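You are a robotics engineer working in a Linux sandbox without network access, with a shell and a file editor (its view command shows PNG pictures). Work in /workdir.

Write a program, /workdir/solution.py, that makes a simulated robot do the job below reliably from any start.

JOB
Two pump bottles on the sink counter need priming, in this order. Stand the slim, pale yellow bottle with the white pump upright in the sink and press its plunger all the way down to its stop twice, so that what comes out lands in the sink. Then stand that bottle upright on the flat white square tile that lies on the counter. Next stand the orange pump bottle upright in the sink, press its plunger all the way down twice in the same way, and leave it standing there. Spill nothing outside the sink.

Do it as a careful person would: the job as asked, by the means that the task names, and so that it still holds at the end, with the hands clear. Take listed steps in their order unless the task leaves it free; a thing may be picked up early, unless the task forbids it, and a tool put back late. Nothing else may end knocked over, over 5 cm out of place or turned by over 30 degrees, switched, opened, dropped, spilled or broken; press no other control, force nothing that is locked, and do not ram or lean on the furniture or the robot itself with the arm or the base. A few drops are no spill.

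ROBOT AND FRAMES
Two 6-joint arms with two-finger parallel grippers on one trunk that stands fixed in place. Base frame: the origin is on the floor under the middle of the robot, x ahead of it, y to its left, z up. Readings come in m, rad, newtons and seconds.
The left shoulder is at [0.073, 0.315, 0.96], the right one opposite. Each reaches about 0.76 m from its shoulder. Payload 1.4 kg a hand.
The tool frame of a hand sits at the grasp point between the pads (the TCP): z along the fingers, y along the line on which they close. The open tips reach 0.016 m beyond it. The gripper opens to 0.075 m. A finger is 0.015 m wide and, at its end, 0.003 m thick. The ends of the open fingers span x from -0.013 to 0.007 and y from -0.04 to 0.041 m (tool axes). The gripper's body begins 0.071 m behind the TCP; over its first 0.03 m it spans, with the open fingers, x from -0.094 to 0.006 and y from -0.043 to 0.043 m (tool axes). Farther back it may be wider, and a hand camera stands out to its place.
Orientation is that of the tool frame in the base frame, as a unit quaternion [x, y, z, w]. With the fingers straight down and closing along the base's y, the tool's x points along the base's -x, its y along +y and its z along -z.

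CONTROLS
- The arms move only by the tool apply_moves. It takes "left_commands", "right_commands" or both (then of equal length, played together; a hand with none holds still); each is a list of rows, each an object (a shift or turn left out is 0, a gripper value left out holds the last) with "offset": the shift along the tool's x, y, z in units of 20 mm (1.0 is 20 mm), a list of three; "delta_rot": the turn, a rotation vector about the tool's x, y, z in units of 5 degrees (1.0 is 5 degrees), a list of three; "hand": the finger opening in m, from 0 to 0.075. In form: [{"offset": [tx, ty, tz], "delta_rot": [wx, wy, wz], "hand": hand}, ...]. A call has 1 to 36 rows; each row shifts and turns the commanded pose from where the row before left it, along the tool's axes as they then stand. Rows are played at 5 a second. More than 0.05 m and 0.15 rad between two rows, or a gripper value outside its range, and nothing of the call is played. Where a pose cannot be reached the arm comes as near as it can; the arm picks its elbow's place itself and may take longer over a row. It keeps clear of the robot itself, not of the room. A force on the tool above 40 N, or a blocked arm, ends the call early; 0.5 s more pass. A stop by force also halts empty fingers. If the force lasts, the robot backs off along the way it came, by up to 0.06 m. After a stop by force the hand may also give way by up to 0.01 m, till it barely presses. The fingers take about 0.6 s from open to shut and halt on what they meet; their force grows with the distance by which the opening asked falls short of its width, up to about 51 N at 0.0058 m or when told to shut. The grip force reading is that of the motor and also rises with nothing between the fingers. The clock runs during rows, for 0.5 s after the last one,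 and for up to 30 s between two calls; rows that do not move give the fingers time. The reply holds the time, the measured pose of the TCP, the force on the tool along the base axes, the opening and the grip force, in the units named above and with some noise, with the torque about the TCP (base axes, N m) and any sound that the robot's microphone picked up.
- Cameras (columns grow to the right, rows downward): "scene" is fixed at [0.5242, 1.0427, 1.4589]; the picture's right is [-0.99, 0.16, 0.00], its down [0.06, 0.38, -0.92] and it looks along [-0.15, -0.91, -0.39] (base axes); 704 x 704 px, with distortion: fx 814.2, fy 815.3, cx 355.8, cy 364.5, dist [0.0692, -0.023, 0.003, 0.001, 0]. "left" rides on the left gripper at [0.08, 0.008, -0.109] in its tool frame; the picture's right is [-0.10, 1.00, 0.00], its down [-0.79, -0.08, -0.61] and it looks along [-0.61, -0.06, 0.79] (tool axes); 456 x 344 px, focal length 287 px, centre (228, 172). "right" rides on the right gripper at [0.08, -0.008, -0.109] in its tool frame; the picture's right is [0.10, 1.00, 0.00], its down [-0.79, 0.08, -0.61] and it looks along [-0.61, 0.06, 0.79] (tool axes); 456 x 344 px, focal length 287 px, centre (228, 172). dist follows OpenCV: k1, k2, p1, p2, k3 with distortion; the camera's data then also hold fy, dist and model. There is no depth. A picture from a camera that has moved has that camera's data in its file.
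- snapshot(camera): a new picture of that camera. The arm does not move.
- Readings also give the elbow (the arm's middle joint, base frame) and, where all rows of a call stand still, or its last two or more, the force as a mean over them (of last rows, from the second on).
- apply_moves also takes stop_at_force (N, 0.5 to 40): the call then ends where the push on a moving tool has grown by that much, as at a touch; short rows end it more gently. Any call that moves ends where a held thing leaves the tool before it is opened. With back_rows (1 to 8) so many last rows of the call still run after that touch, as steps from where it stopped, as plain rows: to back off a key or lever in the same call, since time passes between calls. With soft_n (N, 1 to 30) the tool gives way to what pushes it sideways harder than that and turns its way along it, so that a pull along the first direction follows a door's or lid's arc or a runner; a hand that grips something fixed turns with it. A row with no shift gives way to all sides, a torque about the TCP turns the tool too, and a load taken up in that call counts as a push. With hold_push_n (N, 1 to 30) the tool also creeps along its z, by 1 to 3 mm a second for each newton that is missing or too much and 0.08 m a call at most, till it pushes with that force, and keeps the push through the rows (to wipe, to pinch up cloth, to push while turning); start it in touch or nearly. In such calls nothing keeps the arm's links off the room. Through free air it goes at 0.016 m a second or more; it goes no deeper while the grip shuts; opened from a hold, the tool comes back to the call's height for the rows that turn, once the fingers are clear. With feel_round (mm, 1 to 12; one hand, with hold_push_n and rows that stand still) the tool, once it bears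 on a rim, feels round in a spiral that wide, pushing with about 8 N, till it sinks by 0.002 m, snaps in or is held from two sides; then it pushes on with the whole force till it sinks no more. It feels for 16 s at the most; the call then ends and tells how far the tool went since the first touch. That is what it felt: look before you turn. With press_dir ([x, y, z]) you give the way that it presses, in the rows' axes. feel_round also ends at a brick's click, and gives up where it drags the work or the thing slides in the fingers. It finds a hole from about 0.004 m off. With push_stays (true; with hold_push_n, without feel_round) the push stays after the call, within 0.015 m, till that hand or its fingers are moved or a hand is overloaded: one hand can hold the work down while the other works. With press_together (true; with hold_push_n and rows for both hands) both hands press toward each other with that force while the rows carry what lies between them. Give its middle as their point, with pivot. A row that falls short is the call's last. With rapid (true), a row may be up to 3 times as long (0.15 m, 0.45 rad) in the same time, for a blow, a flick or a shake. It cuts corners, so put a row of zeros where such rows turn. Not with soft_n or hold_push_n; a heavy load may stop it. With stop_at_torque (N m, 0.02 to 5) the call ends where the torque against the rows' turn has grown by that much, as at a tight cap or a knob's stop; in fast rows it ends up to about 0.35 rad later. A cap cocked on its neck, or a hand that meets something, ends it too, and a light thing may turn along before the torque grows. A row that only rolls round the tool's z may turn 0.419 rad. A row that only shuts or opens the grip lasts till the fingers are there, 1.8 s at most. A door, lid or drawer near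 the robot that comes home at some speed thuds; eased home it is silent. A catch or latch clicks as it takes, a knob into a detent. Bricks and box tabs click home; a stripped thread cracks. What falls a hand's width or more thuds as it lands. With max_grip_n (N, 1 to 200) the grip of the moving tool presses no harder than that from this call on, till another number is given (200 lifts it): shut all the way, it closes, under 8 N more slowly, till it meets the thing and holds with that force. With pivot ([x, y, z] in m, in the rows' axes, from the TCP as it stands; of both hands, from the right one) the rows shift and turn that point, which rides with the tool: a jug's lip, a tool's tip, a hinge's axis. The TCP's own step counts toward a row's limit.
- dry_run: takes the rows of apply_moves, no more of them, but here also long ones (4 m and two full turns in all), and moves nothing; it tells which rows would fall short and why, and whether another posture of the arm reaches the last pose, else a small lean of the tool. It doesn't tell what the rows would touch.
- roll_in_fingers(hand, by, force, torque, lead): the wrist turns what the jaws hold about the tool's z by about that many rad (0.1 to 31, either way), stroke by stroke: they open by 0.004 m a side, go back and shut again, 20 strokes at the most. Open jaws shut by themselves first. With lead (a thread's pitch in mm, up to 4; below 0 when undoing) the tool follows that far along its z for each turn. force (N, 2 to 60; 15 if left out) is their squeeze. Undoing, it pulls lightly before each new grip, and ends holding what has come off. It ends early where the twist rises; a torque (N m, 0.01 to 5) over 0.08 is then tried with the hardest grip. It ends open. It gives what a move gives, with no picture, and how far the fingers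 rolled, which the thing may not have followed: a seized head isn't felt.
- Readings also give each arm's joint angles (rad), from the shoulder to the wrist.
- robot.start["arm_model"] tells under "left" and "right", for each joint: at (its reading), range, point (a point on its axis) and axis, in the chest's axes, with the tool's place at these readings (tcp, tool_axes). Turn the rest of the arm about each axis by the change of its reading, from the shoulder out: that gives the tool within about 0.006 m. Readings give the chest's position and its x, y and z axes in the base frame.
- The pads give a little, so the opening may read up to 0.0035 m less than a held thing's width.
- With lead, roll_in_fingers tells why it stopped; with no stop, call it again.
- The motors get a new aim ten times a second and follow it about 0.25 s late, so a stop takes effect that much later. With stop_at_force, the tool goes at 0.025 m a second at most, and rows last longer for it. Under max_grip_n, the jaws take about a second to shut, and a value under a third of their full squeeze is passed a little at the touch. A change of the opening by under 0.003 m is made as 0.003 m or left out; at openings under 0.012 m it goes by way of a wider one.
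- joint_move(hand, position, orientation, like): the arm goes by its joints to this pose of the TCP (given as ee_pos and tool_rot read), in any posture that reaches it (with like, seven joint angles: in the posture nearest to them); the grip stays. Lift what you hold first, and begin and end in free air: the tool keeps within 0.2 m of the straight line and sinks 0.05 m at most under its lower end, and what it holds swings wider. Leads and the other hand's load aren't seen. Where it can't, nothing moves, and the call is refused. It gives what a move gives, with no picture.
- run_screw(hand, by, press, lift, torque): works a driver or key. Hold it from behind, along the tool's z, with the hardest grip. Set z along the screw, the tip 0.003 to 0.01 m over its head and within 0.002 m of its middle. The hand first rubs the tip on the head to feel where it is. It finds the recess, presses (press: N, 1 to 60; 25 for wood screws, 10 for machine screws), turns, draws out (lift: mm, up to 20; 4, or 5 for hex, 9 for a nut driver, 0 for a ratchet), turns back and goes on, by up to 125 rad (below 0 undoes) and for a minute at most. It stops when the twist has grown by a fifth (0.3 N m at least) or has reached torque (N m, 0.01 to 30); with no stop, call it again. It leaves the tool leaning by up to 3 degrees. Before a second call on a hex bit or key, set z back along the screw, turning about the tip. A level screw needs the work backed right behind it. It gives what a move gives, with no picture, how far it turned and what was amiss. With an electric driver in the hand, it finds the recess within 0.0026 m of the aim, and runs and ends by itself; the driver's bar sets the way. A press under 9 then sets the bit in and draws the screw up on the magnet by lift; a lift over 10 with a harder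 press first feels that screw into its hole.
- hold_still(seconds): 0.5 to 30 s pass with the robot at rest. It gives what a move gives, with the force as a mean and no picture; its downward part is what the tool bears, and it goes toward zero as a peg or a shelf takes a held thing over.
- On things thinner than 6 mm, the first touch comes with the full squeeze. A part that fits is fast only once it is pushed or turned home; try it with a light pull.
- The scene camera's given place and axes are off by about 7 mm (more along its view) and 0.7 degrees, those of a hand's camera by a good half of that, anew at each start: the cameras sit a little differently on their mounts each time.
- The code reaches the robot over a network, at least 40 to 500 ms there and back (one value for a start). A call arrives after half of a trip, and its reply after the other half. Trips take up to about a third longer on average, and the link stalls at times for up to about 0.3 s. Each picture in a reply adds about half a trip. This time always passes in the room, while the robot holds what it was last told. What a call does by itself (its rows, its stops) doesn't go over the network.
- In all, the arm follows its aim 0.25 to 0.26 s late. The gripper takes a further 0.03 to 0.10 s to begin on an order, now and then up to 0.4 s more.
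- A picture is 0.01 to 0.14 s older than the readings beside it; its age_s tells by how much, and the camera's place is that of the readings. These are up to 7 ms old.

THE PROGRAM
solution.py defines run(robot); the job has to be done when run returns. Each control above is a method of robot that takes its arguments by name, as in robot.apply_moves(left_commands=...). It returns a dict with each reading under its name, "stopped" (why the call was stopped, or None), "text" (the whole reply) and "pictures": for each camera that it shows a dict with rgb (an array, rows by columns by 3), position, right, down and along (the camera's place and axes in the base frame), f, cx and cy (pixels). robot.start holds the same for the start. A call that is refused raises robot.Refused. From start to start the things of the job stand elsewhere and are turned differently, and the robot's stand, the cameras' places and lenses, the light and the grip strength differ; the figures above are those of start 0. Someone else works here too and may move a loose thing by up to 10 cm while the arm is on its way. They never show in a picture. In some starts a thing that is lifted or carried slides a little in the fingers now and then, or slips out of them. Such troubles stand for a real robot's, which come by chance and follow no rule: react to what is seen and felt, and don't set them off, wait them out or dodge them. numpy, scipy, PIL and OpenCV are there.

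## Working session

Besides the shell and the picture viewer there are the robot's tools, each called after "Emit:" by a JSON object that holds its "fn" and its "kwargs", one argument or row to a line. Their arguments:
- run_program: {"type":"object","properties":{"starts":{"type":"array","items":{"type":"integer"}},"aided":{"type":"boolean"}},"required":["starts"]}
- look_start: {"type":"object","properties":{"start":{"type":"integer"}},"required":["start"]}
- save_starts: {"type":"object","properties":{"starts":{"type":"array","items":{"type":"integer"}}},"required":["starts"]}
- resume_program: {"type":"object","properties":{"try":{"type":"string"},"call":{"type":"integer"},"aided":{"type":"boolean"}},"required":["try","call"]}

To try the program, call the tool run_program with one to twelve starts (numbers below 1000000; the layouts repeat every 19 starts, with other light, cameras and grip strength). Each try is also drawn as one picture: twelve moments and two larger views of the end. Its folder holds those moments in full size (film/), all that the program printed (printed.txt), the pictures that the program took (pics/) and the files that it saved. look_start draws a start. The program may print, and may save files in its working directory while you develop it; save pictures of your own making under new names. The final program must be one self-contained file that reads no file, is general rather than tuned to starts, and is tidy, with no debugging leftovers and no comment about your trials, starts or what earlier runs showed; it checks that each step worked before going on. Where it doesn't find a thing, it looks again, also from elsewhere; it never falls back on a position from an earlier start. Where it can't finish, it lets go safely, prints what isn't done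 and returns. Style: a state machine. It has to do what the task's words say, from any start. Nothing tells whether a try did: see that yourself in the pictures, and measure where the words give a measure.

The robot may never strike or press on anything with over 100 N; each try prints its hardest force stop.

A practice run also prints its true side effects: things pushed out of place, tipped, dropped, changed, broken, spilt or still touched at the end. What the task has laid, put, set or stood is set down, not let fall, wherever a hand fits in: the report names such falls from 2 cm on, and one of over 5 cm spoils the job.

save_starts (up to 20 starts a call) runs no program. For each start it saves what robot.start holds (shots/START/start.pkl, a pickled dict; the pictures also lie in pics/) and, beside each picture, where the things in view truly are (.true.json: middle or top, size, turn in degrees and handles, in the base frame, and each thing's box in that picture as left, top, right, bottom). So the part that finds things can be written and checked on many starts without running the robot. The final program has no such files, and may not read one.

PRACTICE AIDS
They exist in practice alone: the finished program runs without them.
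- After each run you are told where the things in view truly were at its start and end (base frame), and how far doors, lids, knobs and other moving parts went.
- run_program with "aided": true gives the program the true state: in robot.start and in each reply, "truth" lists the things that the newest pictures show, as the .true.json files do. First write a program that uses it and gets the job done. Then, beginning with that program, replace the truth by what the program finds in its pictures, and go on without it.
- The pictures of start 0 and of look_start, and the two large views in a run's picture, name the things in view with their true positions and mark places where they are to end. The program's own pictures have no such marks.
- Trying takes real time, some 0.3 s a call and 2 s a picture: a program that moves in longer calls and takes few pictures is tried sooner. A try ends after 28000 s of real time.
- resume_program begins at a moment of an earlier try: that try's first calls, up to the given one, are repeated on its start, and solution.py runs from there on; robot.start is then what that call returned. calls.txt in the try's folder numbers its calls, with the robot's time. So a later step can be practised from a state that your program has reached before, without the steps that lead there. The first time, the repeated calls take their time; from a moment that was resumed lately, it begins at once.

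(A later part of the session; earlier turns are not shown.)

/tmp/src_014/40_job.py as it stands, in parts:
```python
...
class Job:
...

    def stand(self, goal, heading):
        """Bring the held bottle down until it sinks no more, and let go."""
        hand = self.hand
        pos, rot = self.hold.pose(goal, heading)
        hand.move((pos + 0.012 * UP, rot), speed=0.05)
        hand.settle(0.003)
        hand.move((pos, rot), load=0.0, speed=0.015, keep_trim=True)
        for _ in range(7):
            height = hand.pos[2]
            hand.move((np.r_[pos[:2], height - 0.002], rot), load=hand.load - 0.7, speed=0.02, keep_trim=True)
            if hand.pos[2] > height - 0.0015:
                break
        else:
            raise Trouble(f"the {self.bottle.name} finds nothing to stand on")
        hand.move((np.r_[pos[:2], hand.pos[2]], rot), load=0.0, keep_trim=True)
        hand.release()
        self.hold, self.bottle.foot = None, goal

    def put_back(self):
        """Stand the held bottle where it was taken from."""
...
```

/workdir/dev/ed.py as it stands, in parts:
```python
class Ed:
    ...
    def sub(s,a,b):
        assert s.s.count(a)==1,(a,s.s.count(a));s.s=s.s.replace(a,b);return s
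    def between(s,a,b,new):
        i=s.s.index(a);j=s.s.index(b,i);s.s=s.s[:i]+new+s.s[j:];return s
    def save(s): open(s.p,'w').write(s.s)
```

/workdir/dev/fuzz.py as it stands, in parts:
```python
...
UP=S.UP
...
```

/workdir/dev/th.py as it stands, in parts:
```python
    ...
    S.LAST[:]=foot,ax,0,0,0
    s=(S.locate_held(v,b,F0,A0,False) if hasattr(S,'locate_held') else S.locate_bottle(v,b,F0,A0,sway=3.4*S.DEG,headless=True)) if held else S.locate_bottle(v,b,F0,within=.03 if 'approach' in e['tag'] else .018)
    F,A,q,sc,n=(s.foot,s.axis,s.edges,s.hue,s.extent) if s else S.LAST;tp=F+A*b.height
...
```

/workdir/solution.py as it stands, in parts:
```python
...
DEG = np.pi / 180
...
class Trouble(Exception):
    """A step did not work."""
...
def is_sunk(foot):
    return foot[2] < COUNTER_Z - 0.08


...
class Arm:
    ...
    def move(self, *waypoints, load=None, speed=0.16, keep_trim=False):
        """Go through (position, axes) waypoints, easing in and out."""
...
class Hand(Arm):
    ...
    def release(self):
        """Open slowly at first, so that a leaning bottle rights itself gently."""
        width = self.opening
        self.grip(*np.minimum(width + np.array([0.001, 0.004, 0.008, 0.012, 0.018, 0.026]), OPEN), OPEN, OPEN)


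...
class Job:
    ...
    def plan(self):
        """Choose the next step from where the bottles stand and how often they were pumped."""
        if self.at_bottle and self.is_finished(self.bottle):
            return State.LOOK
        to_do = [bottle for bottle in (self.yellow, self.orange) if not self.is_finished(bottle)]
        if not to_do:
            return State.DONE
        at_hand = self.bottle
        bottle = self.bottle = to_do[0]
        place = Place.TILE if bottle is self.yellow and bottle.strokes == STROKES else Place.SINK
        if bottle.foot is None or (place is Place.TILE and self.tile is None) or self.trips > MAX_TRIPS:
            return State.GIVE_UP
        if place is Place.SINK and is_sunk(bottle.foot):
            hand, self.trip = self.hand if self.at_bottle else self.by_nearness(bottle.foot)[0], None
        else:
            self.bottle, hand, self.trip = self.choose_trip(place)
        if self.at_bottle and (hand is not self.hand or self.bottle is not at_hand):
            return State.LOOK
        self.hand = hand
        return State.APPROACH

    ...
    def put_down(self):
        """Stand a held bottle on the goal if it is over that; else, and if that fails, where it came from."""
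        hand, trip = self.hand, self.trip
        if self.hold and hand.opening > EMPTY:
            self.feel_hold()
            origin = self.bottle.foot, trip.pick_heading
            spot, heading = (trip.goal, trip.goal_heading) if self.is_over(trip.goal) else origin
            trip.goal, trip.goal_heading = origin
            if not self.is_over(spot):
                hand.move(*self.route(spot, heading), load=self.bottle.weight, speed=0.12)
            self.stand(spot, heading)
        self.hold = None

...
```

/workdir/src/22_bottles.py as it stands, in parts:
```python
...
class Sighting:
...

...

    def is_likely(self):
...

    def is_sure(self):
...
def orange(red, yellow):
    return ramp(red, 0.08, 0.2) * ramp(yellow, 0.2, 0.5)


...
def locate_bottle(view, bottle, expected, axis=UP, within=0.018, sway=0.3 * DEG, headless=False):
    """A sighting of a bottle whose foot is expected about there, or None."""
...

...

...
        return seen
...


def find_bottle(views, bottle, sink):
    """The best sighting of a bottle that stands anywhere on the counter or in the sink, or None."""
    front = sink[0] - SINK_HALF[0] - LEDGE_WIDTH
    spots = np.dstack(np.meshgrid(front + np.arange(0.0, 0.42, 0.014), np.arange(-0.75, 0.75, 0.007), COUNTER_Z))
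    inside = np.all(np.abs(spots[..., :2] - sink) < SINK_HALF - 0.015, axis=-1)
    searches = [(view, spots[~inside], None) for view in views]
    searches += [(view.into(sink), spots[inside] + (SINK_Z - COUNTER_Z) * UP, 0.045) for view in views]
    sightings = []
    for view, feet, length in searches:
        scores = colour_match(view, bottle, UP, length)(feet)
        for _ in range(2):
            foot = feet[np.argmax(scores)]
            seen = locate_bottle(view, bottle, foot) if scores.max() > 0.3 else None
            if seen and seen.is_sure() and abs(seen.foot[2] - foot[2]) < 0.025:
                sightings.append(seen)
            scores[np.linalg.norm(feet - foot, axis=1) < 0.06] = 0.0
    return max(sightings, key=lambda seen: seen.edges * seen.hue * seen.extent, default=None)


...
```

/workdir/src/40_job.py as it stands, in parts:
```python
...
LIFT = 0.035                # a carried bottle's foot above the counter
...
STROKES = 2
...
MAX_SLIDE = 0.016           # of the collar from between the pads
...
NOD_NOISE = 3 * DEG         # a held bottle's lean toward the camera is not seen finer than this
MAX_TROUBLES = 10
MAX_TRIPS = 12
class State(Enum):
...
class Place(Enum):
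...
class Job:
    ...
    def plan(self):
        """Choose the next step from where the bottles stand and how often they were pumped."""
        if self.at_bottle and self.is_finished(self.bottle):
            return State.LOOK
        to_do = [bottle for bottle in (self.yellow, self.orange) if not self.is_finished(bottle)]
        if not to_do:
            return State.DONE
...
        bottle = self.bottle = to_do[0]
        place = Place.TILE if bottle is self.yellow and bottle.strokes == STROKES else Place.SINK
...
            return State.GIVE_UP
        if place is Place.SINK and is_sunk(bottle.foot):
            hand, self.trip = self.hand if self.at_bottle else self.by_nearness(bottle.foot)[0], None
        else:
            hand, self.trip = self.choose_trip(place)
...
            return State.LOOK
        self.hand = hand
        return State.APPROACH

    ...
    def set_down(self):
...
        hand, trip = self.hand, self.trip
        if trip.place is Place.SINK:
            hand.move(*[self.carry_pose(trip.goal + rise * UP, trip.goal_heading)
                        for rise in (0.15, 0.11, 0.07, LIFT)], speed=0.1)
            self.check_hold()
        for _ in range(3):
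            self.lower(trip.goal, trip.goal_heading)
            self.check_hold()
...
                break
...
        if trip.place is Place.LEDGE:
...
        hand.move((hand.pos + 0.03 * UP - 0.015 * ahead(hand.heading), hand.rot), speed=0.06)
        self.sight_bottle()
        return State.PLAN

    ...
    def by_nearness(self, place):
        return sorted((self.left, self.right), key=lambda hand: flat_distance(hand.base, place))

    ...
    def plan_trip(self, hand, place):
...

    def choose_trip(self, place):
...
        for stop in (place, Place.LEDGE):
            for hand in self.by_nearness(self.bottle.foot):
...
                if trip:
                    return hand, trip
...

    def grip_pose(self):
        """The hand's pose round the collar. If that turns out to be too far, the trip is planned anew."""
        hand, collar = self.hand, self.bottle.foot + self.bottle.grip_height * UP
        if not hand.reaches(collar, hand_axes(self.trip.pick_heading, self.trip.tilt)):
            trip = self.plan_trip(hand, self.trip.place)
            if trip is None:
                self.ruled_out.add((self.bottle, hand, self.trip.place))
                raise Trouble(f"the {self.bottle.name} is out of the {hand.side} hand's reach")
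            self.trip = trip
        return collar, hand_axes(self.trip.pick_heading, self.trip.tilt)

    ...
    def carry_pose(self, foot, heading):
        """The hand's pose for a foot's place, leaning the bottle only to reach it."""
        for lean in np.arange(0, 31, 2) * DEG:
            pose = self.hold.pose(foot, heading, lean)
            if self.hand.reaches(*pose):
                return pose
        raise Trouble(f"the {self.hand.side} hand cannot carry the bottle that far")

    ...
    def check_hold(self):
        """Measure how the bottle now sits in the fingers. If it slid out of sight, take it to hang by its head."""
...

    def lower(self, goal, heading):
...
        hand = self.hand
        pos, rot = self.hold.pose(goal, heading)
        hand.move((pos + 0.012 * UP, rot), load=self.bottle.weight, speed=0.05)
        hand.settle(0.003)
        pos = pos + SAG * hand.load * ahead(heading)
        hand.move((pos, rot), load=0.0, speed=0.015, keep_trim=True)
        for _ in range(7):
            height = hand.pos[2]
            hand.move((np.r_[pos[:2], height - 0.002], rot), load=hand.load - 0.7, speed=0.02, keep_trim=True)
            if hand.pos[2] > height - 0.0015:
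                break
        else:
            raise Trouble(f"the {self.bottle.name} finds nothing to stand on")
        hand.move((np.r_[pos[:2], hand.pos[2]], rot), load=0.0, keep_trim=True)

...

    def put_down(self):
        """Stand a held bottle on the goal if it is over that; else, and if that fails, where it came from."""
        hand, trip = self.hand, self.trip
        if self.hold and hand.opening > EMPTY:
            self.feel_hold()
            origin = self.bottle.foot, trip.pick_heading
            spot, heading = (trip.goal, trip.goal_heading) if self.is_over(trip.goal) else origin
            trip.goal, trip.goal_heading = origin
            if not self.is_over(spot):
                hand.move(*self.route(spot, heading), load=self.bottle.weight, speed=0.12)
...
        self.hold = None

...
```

```bash
cd /workdir && python - <<'E'
import sys;sys.path.insert(0,'dev')
from ed import Ed
Ed('src/22_bottles.py').between("def locate_held","def find_bottle",'''def locate_held(view, bottle, foot, axis, slid):
    """A sighting of a bottle in the fingers, or None. One that may have slid is sought further down too."""
    def sight(slide):
        return locate_bottle(view, bottle, foot - slide * axis, axis, sway=3.4 * DEG, headless=not slide)

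    seen = sight(0.0)
    if seen and seen.hue > 0.5 and not slid:
        return seen
    return max(filter(None, (seen, sight(0.018), sight(0.036))), key=Sighting.merit, default=None)


''').sub('''    def is_likely(self):
        return self.edges > 0.38 and self.edges + 0.45 * self.hue > 0.58
''','''    def merit(self):
        return self.edges + 0.45 * self.hue

    def is_likely(self):
        return self.edges > 0.38 and self.merit() > 0.58
''').save()
Ed('dev/th.py').sub("S.locate_held(v,b,F0,A0)","S.locate_held(v,b,F0,A0,False)").save()
e=Ed('src/40_job.py')
e.between("        at_hand = self.bottle\n","        self.hand = hand\n",'''        before = self.bottle, self.hand
        bottle = self.bottle = to_do[0]
        place = Place.TILE if bottle is self.yellow and bottle.strokes == STROKES else Place.SINK
        if bottle.foot is None or (place is Place.TILE and self.tile is None):
            print(f"The {bottle.name if bottle.foot is None else 'tile'} is nowhere to be seen.")
            return State.GIVE_UP
        if place is Place.SINK and is_sunk(bottle.foot):
            hand, self.trip = self.hand if self.at_bottle else self.by_nearness(bottle.foot)[0], None
        else:
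            hand, self.trip = self.choose_trip(place)
        if self.at_bottle and (self.bottle, hand) != before:
            return State.LOOK
''')
e.between("    def choose_trip","    def grip_pose",'''    def choose_trip(self, place):
        """A hand and its trip to a place, or else to the ledge. Failing both, the orange bottle makes room."""
        if self.trips >= MAX_TRIPS:
            raise Trouble("the bottles have been moved too often")
        for stop in (place, Place.LEDGE):
            for hand in self.by_nearness(self.bottle.foot):
                trip = (self.bottle, hand, stop) not in self.ruled_out and self.plan_trip(hand, stop)
                if trip:
                    return hand, trip
        if self.bottle is self.orange or self.orange.foot is None:
            raise Trouble("no hand has the room or the reach for the next step")
        self.bottle = self.orange
        return self.choose_trip(Place.LEDGE)

''')
e.between('        """Lower the bottle until it bears','        hand.move((hand.pos + 0.03 * UP - 0.015','''        """Lower the bottle until it bears upright on its foot, let go and see that it stands."""
        hand, trip = self.hand, self.trip
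        if trip.place is Place.SINK:
            hand.move(*[self.carry_pose(trip.goal + rise * UP, trip.goal_heading)
                        for rise in (0.15, 0.11, 0.07, LIFT)], speed=0.1)
            self.check_hold()
        for _ in range(3):
            self.lower(trip.goal, trip.goal_heading)
            self.check_hold()
            if (hand.rot @ self.hold.axis)[2] > np.cos(MAX_LEAN):
                break
        self.let_go(trip.goal)
        self.ruled_out.clear()
        if trip.place is Place.LEDGE:
            self.ruled_out.update((self.bottle, each, Place.LEDGE) for each in (self.left, self.right))
''')
e.sub('''    def stand(self, goal, heading):
        """Bring the held bottle down until it sinks no more, and let go."""''','''    def lower(self, goal, heading):
        """Bring the held bottle down on a spot until it sinks no more."""''')
e.sub('''        self.hold, self.bottle.foot = None, goal
        hand.release()
''','''
    def let_go(self, spot):
        self.hold, self.bottle.foot = None, spot
        self.hand.release()
''')
e.sub("            self.stand(spot, heading)\n","            self.lower(spot, heading)\n            self.let_go(spot)\n")
e.sub("NOD_NOISE = 3","MAX_LEAN = 4 * DEG          # of a bottle that is to be let go\nNOD_NOISE = 3")
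e.save()
E
cd dev; timeout 200 python fuzz.py ms 800 914 | cut -c1-300 | tail -6; cd ..; dev/mk.sh final; awk 'length>120{print FILENAME":"FNR": "length}' solution.py; python - <<'E'
import ast,re
s=open('/workdir/solution.py').read();t=ast.parse(s)
names=[n.name for n in ast.walk(t) if isinstance(n,(ast.FunctionDef,ast.ClassDef))]+[x.id for n in t.body if isinstance(n,ast.Assign) for g in n.targets for x in ast.walk(g) if isinstance(x,ast.Name)]
print('unused',[n for n in names if len(re.findall(r'\b'+n+r'\b',s))<2])
for f in ast.walk(t):
    if isinstance(f,ast.FunctionDef):
        st={x.id for x in ast.walk(f) if isinstance(x,ast.Name) and isinstance(x.ctx,ast.Store)}|{a.arg for a in f.args.args};ld={x.id for x in ast.walk(f) if isinstance(x,ast.Name) and isinstance(x.ctx,ast.Load)}
        if st-ld-{'_','self'}: print(f.name,st-ld)
for m in re.finditer(r'(\n*)# -----+ (.*)',s): print(len(m[1]),m[2])
E
sed -n '/state machine$/,/# Planning/p' solution.py
```

```text
854 L18 ['!hit bath thermometer left 12mm part0 one/run/pick/move at [0.609 0.431 1.054] hd13 obj[0.6  0.48]', 'moved y at 1 to [0.63 0.44]', 'slid 21', 'slid 92'] []
899 L6 ['!undone', 'moved o at 10 to [ 0.44 -0.22]', 'slid 148', 'slid 164', 'slid 183', 'slid 214', 'slid 75'] ['10x CARRY: the right hand cannot carry the bottle that far', '1x PICK: the pale yellow bottle slid in the fingers', '1x Not done: the pale yellow bottle, pumped 2 of 2 times, is to end o
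2 bad of 114
unused []
3 geometry
2 pictures
3 bottles
3 sink and tile
4 arms
3 state machine
# ----------------------------------------------------------- state machine

LIFT = 0.035                # a carried bottle's foot above the counter
CARRY_Z = COUNTER_Z + LIFT
SINK_TILTS = np.arange(40, 49, 2) * DEG     # steep enough for the camera to clear the ledge
COUNTER_TILTS = np.arange(42, 76, 3) * DEG
SPARE = 0.012               # reach and room to keep in hand at a goal
HAND_CLEARANCE = 0.105      # from the other bottle's axis to the hand's middle line
NEAREST_LANE = 0.26         # x along which a bottle can still be carried past the trunk
PRESS_TILT = 48 * DEG
FLEX = 0.0003               # m / N by which the fingertips bend ahead under a press
SAG = 0.002                 # m / N by which a bottle's foot swings back as the hand stops bearing it
MAX_PRESS = 30.0
STROKES = 2
EMPTY = 0.003               # shut fingers that are closer than this hold nothing
MAX_SLIDE = 0.016           # of the collar from between the pads
MAX_LEAN = 4 * DEG          # of a bottle that is to be let go
NOD_NOISE = 3 * DEG         # a held bottle's lean toward the camera is not seen finer than this
MAX_TROUBLES = 10
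MAX_TRIPS = 12


class State(Enum):
    SURVEY = auto()
    LOOK = auto()
    PLAN = auto()
    APPROACH = auto()
    PICK = auto()
    CARRY = auto()
    SET_DOWN = auto()
    PUMP = auto()
    RECOVER = auto()
    GIVE_UP = auto()
    DONE = auto()


class Place(Enum):
    SINK = auto()
    LEDGE = auto()      # where one hand leaves a bottle for the other
    TILE = auto()


@dataclass
class Hold:
    """A bottle's foot and axis in the frame of the hand that holds it, and the opening of the fingers."""
    foot: np.ndarray
    axis: np.ndarray
    opening: float

    @classmethod
    def planned(cls, bottle, tilt, opening):
        axis = hand_axes(0.0, tilt).T @ UP
        return cls(-bottle.grip_height * axis, axis, opening)

    def pose(self, foot, heading, lean=0.0):
        """The hand's pose that puts the foot there; a lean swings the top back."""
        forward = unit(np.cross([0.0, 1.0, 0.0], self.axis))
        upright = np.array([forward, np.cross(self.axis, forward), self.axis])
        rot = turn(heading * UP) @ turn([0.0, -lean, 0.0]) @ upright
        return foot - rot @ self.foot, rot


@dataclass
class Trip:
    """One pick and place."""
    place: Place
    tilt: float
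    pick_heading: float
    goal: np.ndarray
    goal_heading: float


class Job:
    def __init__(self, robot):
        self.left, self.right = Hand(robot, "left"), Hand(robot, "right")
        self.yellow = Bottle("pale yellow bottle", 0.0185, 0.173, 1.7, pale_yellow)
        self.orange = Bottle("orange bottle", 0.026, 0.178, 3.3, orange)
        self.bottle = self.yellow   # the bottle being dealt with
        self.hand = self.left       # the hand at work
        self.at_bottle = False      # whether that hand is out over the counter
        self.ruled_out = set()      # (bottle, hand, place) of trips that are of no use as things stand
        self.sink = self.tile = self.trip = self.hold = None
        self.troubles = self.trips = 0

    def run(self):
        steps = {State.SURVEY: self.survey, State.LOOK: self.look, State.PLAN: self.plan,
                 State.APPROACH: self.approach, State.PICK: self.pick, State.CARRY: self.carry,
                 State.SET_DOWN: self.set_down, State.PUMP: self.pump, State.RECOVER: self.recover,
                 State.GIVE_UP: self.give_up}
        state = State.SURVEY
        while state is not State.DONE:
            try:
                state = steps[state]()
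            except Trouble as trouble:
                print(f"{state.name}: {trouble}")
                self.troubles += 1
                state = State.RECOVER if self.troubles <= MAX_TROUBLES else State.GIVE_UP

    # States. Each returns the next one or raises Trouble.

    def survey(self):
        """Raise both hands, calibrate their cameras, and find the sink and the loose things."""
        for hand in (self.left, self.right):
            hand.rise()
        left, right = self.left.sweep(self.troubles), self.right.sweep(self.troubles)
        self.sink = find_sink(left + right, (self.left.calibrate(left) + self.right.calibrate(right)) / 2)
        if self.sink is None:
            raise Trouble("the sink is not to be seen")
        self.find_things(left + right)
        return State.PLAN

    def look(self):
        """With both hands clear, see where everything stands now."""
        self.withdraw()
        views, places = [], []
        for place in (self.yellow.foot, self.orange.foot, self.tile):
            if place is not None and all(flat_distance(place, other) > 0.04 for other in places):
                hand = self.by_nearness(place)[0]
                views.append(hand.look_toward(hand.bearing(place)))
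                places.append(place)
        self.find_things(views)
        return State.PLAN

    def plan(self):
        """Choose the next step from where the bottles stand and how often they were pumped."""
        if self.at_bottle and self.is_finished(self.bottle):
            return State.LOOK
        to_do = [bottle for bottle in (self.yellow, self.orange) if not self.is_finished(bottle)]
        if not to_do:
            return State.DONE
        before = self.bottle, self.hand
        bottle = self.bottle = to_do[0]
        place = Place.TILE if bottle is self.yellow and bottle.strokes == STROKES else Place.SINK
        if bottle.foot is None or (place is Place.TILE and self.tile is None):
            print(f"The {bottle.name if bottle.foot is None else 'tile'} is nowhere to be seen.")
            return State.GIVE_UP
        if place is Place.SINK and is_sunk(bottle.foot):
            hand, self.trip = self.hand if self.at_bottle else self.by_nearness(bottle.foot)[0], None
        else:
            hand, self.trip = self.choose_trip(place)
        if self.at_bottle and (self.bottle, hand) != before:
            return State.LOOK
        self.hand = hand
        return State.APPROACH

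    def approach(self):
        """Bring the open fingers up to the bottle in stages, looking again at each."""
        hand, bottle, trip = self.hand, self.bottle, self.trip
        if not self.at_bottle:
            heading, tilt = (trip.pick_heading, trip.tilt) if trip else self.press_stance()
            self.partner(hand).park()
            hand.park(hand.bearing(bottle.foot - 0.25 * ahead(heading)))
            self.at_bottle = True
            for back, up, lowest in ((0.13, 0.03, 0.1), (0.05, 0.015, 0.045)):
                pos = bottle.foot - back * ahead(heading)
                pos[2] = max(pos[2] + bottle.grip_height + up, COUNTER_Z + lowest)
                hand.move((pos, hand_axes(heading, tilt)))
                self.sight_bottle(0.03)
        return State.PICK if trip else State.PUMP

    def pick(self):
        """Grip the bottle by its collar and lift it."""
        hand, bottle = self.hand, self.bottle
        for _ in range(4):
            hand.move(self.grip_pose(), speed=0.06, keep_trim=True)
            hand.settle()
            self.sight_bottle()
            if np.linalg.norm(bottle.foot + bottle.grip_height * UP - hand.pos) < 0.0035:
                break
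        else:
            raise Trouble(f"the fingers do not line up with the {bottle.name}")
        hand.grip(0.05, 0.036, 0.0, 0.0, 0.0)
        self.check_grip()
        self.hold = Hold.planned(bottle, self.trip.tilt, hand.opening)
        self.trips += 1
        hand.move(self.carry_pose(bottle.foot + LIFT * UP, self.trip.pick_heading), load=bottle.weight, speed=0.05)
        self.check_hold()
        if np.linalg.norm(self.hold.foot + bottle.grip_height * self.hold.axis) > MAX_SLIDE:
            raise Trouble(f"the {bottle.name} slid in the fingers")
        return State.CARRY

    def carry(self):
        """Bring the bottle over its goal, low and round the other bottle."""
        hand, trip = self.hand, self.trip
        if trip.place is Place.TILE:
            bearing = hand.bearing(self.tile) - hand.outward * 24 * DEG
            hand.retire(*self.route(hand.lookout(bearing)[0], bearing))
            self.feel_hold()
            self.aim_at_tile()
        hand.move(*self.route(trip.goal, trip.goal_heading), speed=0.12)
        self.check_hold()
        return State.SET_DOWN

    def set_down(self):
        """Lower the bottle until it bears upright on its foot, let go and see that it stands."""
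        hand, trip = self.hand, self.trip
        if trip.place is Place.SINK:
            hand.move(*[self.carry_pose(trip.goal + rise * UP, trip.goal_heading)
                        for rise in (0.15, 0.11, 0.07, LIFT)], speed=0.1)
            self.check_hold()
        for _ in range(3):
            self.lower(trip.goal, trip.goal_heading)
            self.check_hold()
            if (hand.rot @ self.hold.axis)[2] > np.cos(MAX_LEAN):
                break
        self.let_go(trip.goal)
        self.ruled_out.clear()
        if trip.place is Place.LEDGE:
            self.ruled_out.update((self.bottle, each, Place.LEDGE) for each in (self.left, self.right))
        hand.move((hand.pos + 0.03 * UP - 0.015 * ahead(hand.heading), hand.rot), speed=0.06)
        self.sight_bottle()
        return State.PLAN

    def pump(self):
        """Press the plunger to its stop with the shut fingertips, stroke by stroke."""
        hand, bottle = self.hand, self.bottle
        beside = hand.pos, hand.rot
        rot = hand_axes(hand.heading, self.press_tilt(hand.heading))
        hand.move((self.touch_point(rot) + 0.018 * UP, rot), speed=0.08)
        hand.settle(0.006)
        hand.grip(0.0, 0.0, 0.0)
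        while bottle.strokes < STROKES:
            self.hover(rot)
            self.press(rot)
        hand.grip(OPEN, OPEN, OPEN)
        hand.move(beside, speed=0.08)
        self.sight_bottle()
        return State.PLAN

    def recover(self):
        """Put down a bottle that is still held, and look afresh."""
        self.put_down()
        return State.SURVEY if self.sink is None else State.LOOK

    def give_up(self):
        """Put down what is held, clear the hand and tell what is left undone."""
        try:
            self.put_down()
            self.withdraw()
        except Trouble as trouble:
            print(f"Could not clear the hand: {trouble}")
        for bottle, place in ((self.yellow, "on the tile"), (self.orange, "in the sink")):
            if not self.is_finished(bottle):
                print(f"Not done: the {bottle.name}, pumped {bottle.strokes} of {STROKES} times, is to end {place}.")
        return State.DONE

    # Planning.
```

```bash
cd /workdir && ls && cat dev/mk.sh && wc -l src/*.py solution.py && cat src/10_base.py src/20_view.py
```

```text
dev
pics
runs
shots
solution.py
src
start0
v
#!/bin/sh
# usage: mk.sh truth|dev|final
cd /workdir
case $1 in
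truth) cat src/*.py dev/harness.py dev/truth_eyes.py > solution.py;;
dev) cat src/*.py dev/harness.py > solution.py;;
final) cat src/*.py | grep -v "#DEV" > solution.py;;
esac
python -c "import ast;ast.parse(open('solution.py').read())"
   102 src/10_base.py
   158 src/20_view.py
   244 src/22_bottles.py
    72 src/24_counter.py
   166 src/30_arm.py
    62 src/35_hand.py
   574 src/40_job.py
  1375 solution.py
  2753 total
"""Prime two pump bottles in the sink and stand the first one on the tile.

A state machine (Job) drives two soft arms (Arm). Everything is located with
the hand cameras (View), by fitting the things' shapes to the pictures.
Lengths are in m, angles in rad and forces in N, in the base frame.
"""
from copy import copy
from dataclasses import dataclass
from enum import Enum, auto
from functools import cached_property
from typing import Callable

import cv2
import numpy as np
from scipy.spatial.transform import Rotation

UP = np.array([0.0, 0.0, 1.0])
DEG = np.pi / 180

# Dimensions of the furniture.
COUNTER_Z = 0.88
COUNTER_THICKNESS = 0.03
SINK_Z = 0.724
SINK_HALF = np.array([0.162, 0.225])    # the opening in the counter
LEDGE_WIDTH = 0.093                     # the counter in front of the opening
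SINK_TO_WALL = 0.295
TILE_HALF = 0.05
TILE_Z = COUNTER_Z + 0.008

# Dimensions of a pump, from the top of its collar.
COLLAR_RADIUS = 0.0137
COLLAR_HEIGHT = 0.0176
STEM_RADIUS = 0.0038
HEAD_RADIUS = 0.0117
HEAD_HEIGHT = 0.032
STROKE = 0.013
GRIP_DEPTH = 0.006

# The hands.
OPEN = 0.075
FINGERTIP = np.array([0.005, 0.0, 0.016])   # lowest point of the tilted fingers
TIP_THICKNESS = 0.0042
FINGER = np.array([[0.005, 0.0, 0.016], [0.005, 0.003, 0.016], [-0.008, 0.0, 0.016],
                   [-0.005, 0.026, -0.055], [-0.005, 0.004, -0.06], [-0.07, 0.004, -0.06]])
PALM = np.array([[x, y, -0.055] for x in (-0.002, -0.09) for y in (-0.12, 0.12)])
JOINT_STIFFNESS = np.array([80.0, 80.0, 80.0, 10.0, 10.0, 10.0])    # N m / rad
ELBOW_STRAIGHTEST = 0.55
POSE_WEIGHTS = np.array([1.0, 1.0, 1.0, 0.3, 0.3, 0.3])             # of shifts and turns
MAX_TRIM = 0.06

FAINT_EDGE = 0.02   # contrast at which an edge counts by half


class Trouble(Exception):
    """A step did not work."""


@dataclass(eq=False)
class Bottle:
    name: str
    radius: float
    height: float               # from the foot to the top of the collar
    weight: float
    colour: Callable            # how much a pixel's tints look like it, from 0 to 1
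    foot: np.ndarray = None     # where it was last seen standing
    strokes: int = 0            # full strokes pumped so far

    @property
    def grip_height(self):
        return self.height - GRIP_DEPTH


# ---------------------------------------------------------------- geometry

def unit(v):
    return v / np.linalg.norm(v, axis=-1, keepdims=True)


def turn(vector):
    return Rotation.from_rotvec(vector).as_matrix()


def turn_vector(matrix):
    return Rotation.from_matrix(matrix).as_rotvec()


def ahead(heading):
    return np.array([np.cos(heading), np.sin(heading), 0.0])


def hand_axes(heading, tilt):
    """Tool axes with the fingers tilted from straight down toward a heading."""
    return turn(heading * UP) @ turn([0.0, np.pi - tilt, 0.0])


def is_sunk(foot):
    return foot[2] < COUNTER_Z - 0.08


def flat_distance(a, b):
    return np.hypot(a[0] - b[0], a[1] - b[1])

# ---------------------------------------------------------------- pictures

class View:
    """A hand camera's picture, with the readings that go with it."""

    def __init__(self, picture, pos, rot, opening):
        self.rgb = picture["rgb"].astype(np.float32)
        self.focal = picture["f"]
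        self.centre = np.array([picture["cx"], picture["cy"]]) - 0.5
        self.read_pos, self.read_rot, self.opening = pos, rot, opening
        self.seat = rot.T @ (np.array(picture["position"]) - pos)
        self.seat_axes = rot.T @ turn(turn_vector(np.c_[picture["right"], picture["down"], picture["along"]]))
        self.correct(np.eye(3), np.zeros(3), np.zeros(3))

    def correct(self, skew, offset, mount):
        """Place the camera, given the errors of the tool's readings and of the camera's mount."""
        self.tcp, self.tool = self.read_pos + offset, self.read_rot @ skew
        self.position = self.tcp + self.tool @ (self.seat + mount)
        self.axes = self.tool @ self.seat_axes
        self.free = np.ones(self.rgb.shape[:2], np.float32)     # not hidden by the hand
        hand = [self.tcp + part @ self.tool.T for part in (*fingers(FINGER, self.opening), PALM)]
        self.free = cv2.erode(self.past(hand).free, np.ones((5, 5)), borderValue=0.0)
        return self

    def into(self, sink):
        """This view without the part where the ledge hides the inside of the sink."""
        view = copy(self)
        rim = np.array([sink[0] - SINK_HALF[0], 0.0, COUNTER_Z - 0.003]) - self.position
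        rays = self.rays(np.dstack(np.indices(self.free.shape)[::-1])) @ self.tool.T
        view.free = self.free * (rays[..., 2] * rim[0] > rays[..., 0] * rim[2])
        return view

    def past(self, outlines):
        """This view without the parts that things with these outlines hide."""
        view = copy(self)
        view.free = self.free.copy()
        for points in outlines:
            if np.min((points - self.position) @ self.axes[:, 2]) > 0.0:
                cv2.fillConvexPoly(view.free, cv2.convexHull(self.project(points).round().astype(np.int32)), 0.0)
        return view

    def project(self, points):
        local = (points - self.position) @ self.axes
        return self.centre + self.focal * local[..., :2] / np.maximum(local[..., 2:], 0.005)

    def shows(self, point):
        return sample(self.free, self.project(point[None]))[0] > 0.5

    def rays(self, pixels):
        """Directions of pixels in the tool's axes."""
        flat = (pixels - self.centre) / self.focal
        return unit(np.concatenate([flat, np.ones_like(flat[..., :1])], axis=-1)) @ self.seat_axes.T

    @cached_property
    def tints(self):
        """Redness and yellowness of each pixel, relative to the picture's whites."""
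        logs = np.log(blur(self.rgb, 1.0) + 12)
        tints = logs[..., :2] - logs[..., 1:]
        palest = logs.min(axis=2) * (logs.max(axis=2) < np.log(248 + 12))
        return np.moveaxis(tints - np.median(tints[palest >= np.percentile(palest, 80)], axis=0), 2, 0)

    @cached_property
    def shades(self):
        """Brightness and two colour differences, in which edges are sought."""
        return blur(self.rgb, 0.7) @ np.float32([[0.3, 1.2, 0.8], [0.5, -1.2, 0.8], [0.2, 0.0, -1.6]])

    @cached_property
    def grain(self):
        """Each pixel's edge as a vector at twice its angle, of a length from 0 to 1."""
        down, right = np.gradient(self.shades, axis=(0, 1)) / (self.shades[..., :1] + 40)
        doubled = np.dstack([(down ** 2 - right ** 2).sum(axis=2), (-2 * down * right).sum(axis=2)])
        contrast = np.sqrt((down ** 2 + right ** 2).sum(axis=2)) + 1e-6
        return doubled * (self.free / (contrast * (contrast + FAINT_EDGE)))[..., None]

    def trace(self, points, tangents):
        pixels = self.project(points)
        return pixels, unit(self.project(points + 1e-4 * tangents) - pixels)

    def edge_match(self, points, tangents):
        """How well the picture's edges follow an outline, point by point."""
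        pixels, along = self.trace(points, tangents)
        grain, (u, v) = sample(self.grain, pixels), np.moveaxis(along, -1, 0)
        return grain[..., 0] * (u * u - v * v) + grain[..., 1] * 2 * u * v

    def edge_profiles(self, points, tangents, offsets):
        """The normals of an outline in the picture, and the contrast across it at some offsets."""
        pixels, along = self.trace(points, tangents)
        normals = along[..., ::-1] * [1, -1]
        grid = pixels[..., None, :] + offsets[:, None] * normals[..., None, :]
        before, after = (np.mean([sample(self.shades, grid + (side * normals + slide * along)[..., None, :])
                                  for slide in (-1.5, 0.0, 1.5)], axis=0) for side in (-0.7, 0.7))
        level = (before + after)[..., 0].mean(axis=-1, keepdims=True) / 2 + 40
        return normals, np.linalg.norm(after - before, axis=-1) / level * (sample(self.free, grid) > 0.99)

    @cached_property
    def lines(self):
        """Straight edges: the normals of their planes through the camera, and their lengths."""
        grey = 255 * (self.rgb.mean(axis=2) / 255) ** 0.6
        found = cv2.createLineSegmentDetector().detect(grey.astype(np.uint8))[0]
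        ends = np.zeros((1, 2, 2)) if found is None else found.reshape(-1, 2, 2)
        lengths = np.linalg.norm(ends[:, 0] - ends[:, 1], axis=1)
        clear = sample(cv2.erode(self.free, np.ones((13, 13))), ends.mean(axis=1)) > 0.5
        keep = clear & (lengths > 18)
        rays = self.rays(ends[keep])
        return unit(np.cross(rays[:, 0], rays[:, 1])), lengths[keep]


def fingers(points, opening):
    """Points of one finger, repeated for both, in the tool's axes."""
    return np.array([(points + [0.0, opening / 2, 0.0]) * [1, side, 1] for side in (-1, 1)])


def sample(image, pixels):
    """An image's values at pixels in an array of any shape; 0 outside it."""
    grid = pixels.reshape(len(pixels), -1, 2).astype(np.float32)
    return cv2.remap(image, grid, None, cv2.INTER_LINEAR).reshape(pixels.shape[:-1] + image.shape[2:])


def blur(image, sigma):
    return cv2.GaussianBlur(image, (0, 0), sigma)


def measure_mount(views):
    """The camera's offset on the hand, from the dark fingertips in front of the bright counter."""
    view = views[0]
    brightest = np.max([each.rgb.mean(axis=2) for each in views], axis=0)
    window = np.stack(np.meshgrid(np.arange(-36, 36, 0.25), np.arange(-30, 50, 0.25)), axis=-1)
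    normal, target = np.zeros((3, 3)), np.zeros(3)
    for tip in fingers(FINGERTIP + [0.0, TIP_THICKNESS / 2, 0.0], view.opening):
        pixels = view.project(view.tcp + view.tool @ tip) + window
        patch = sample(brightest, pixels)
        dark = patch < (np.percentile(patch, 5) + np.percentile(patch, 75)) / 2
        _, labels, stats, _ = cv2.connectedComponentsWithStats(dark.astype(np.uint8))
        finger = pixels[labels == 1 + np.argmax(stats[1:, cv2.CC_STAT_AREA])]
        end = finger[:, 1].min()
        ray = view.rays(np.array([finger[finger[:, 1] < end + 1.5, 0].mean(), end]))
        across = np.eye(3) - np.outer(ray, ray)
        normal += across
        target += across @ (tip - view.seat)
    mount = np.linalg.solve(normal, target)
    return mount if np.linalg.norm(mount) < 0.03 else None


def measure_skew(views, skew, spreads=(8, 6, 4, 3, 2, 1.5, 1, 1, 0.7, 0.7, 0.5, 0.5)):
    """The tool's true axes in the read ones: those that make the room's edges square."""
    normals = np.vstack([view.lines[0] for view in views])
    trust = np.concatenate([np.minimum(view.lines[1], 150) ** 1.5 for view in views])
    room = np.concatenate([np.repeat(view.read_rot[None], len(view.lines[1]), axis=0) for view in views])
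    for spread in spreads:
        turned = normals @ skew.T
        errors = np.einsum("nij,nj->ni", room, turned)
        nearest = np.arange(len(errors)), np.abs(errors).argmin(axis=1)
        slopes = np.cross(turned, room[nearest])
        weighted = slopes.T * trust / (1 + (errors[nearest] / (spread * DEG)) ** 2) ** 2
        skew = turn(-np.linalg.solve(weighted @ slopes + 100 * np.eye(3), weighted @ errors[nearest])) @ skew
    return skew
```

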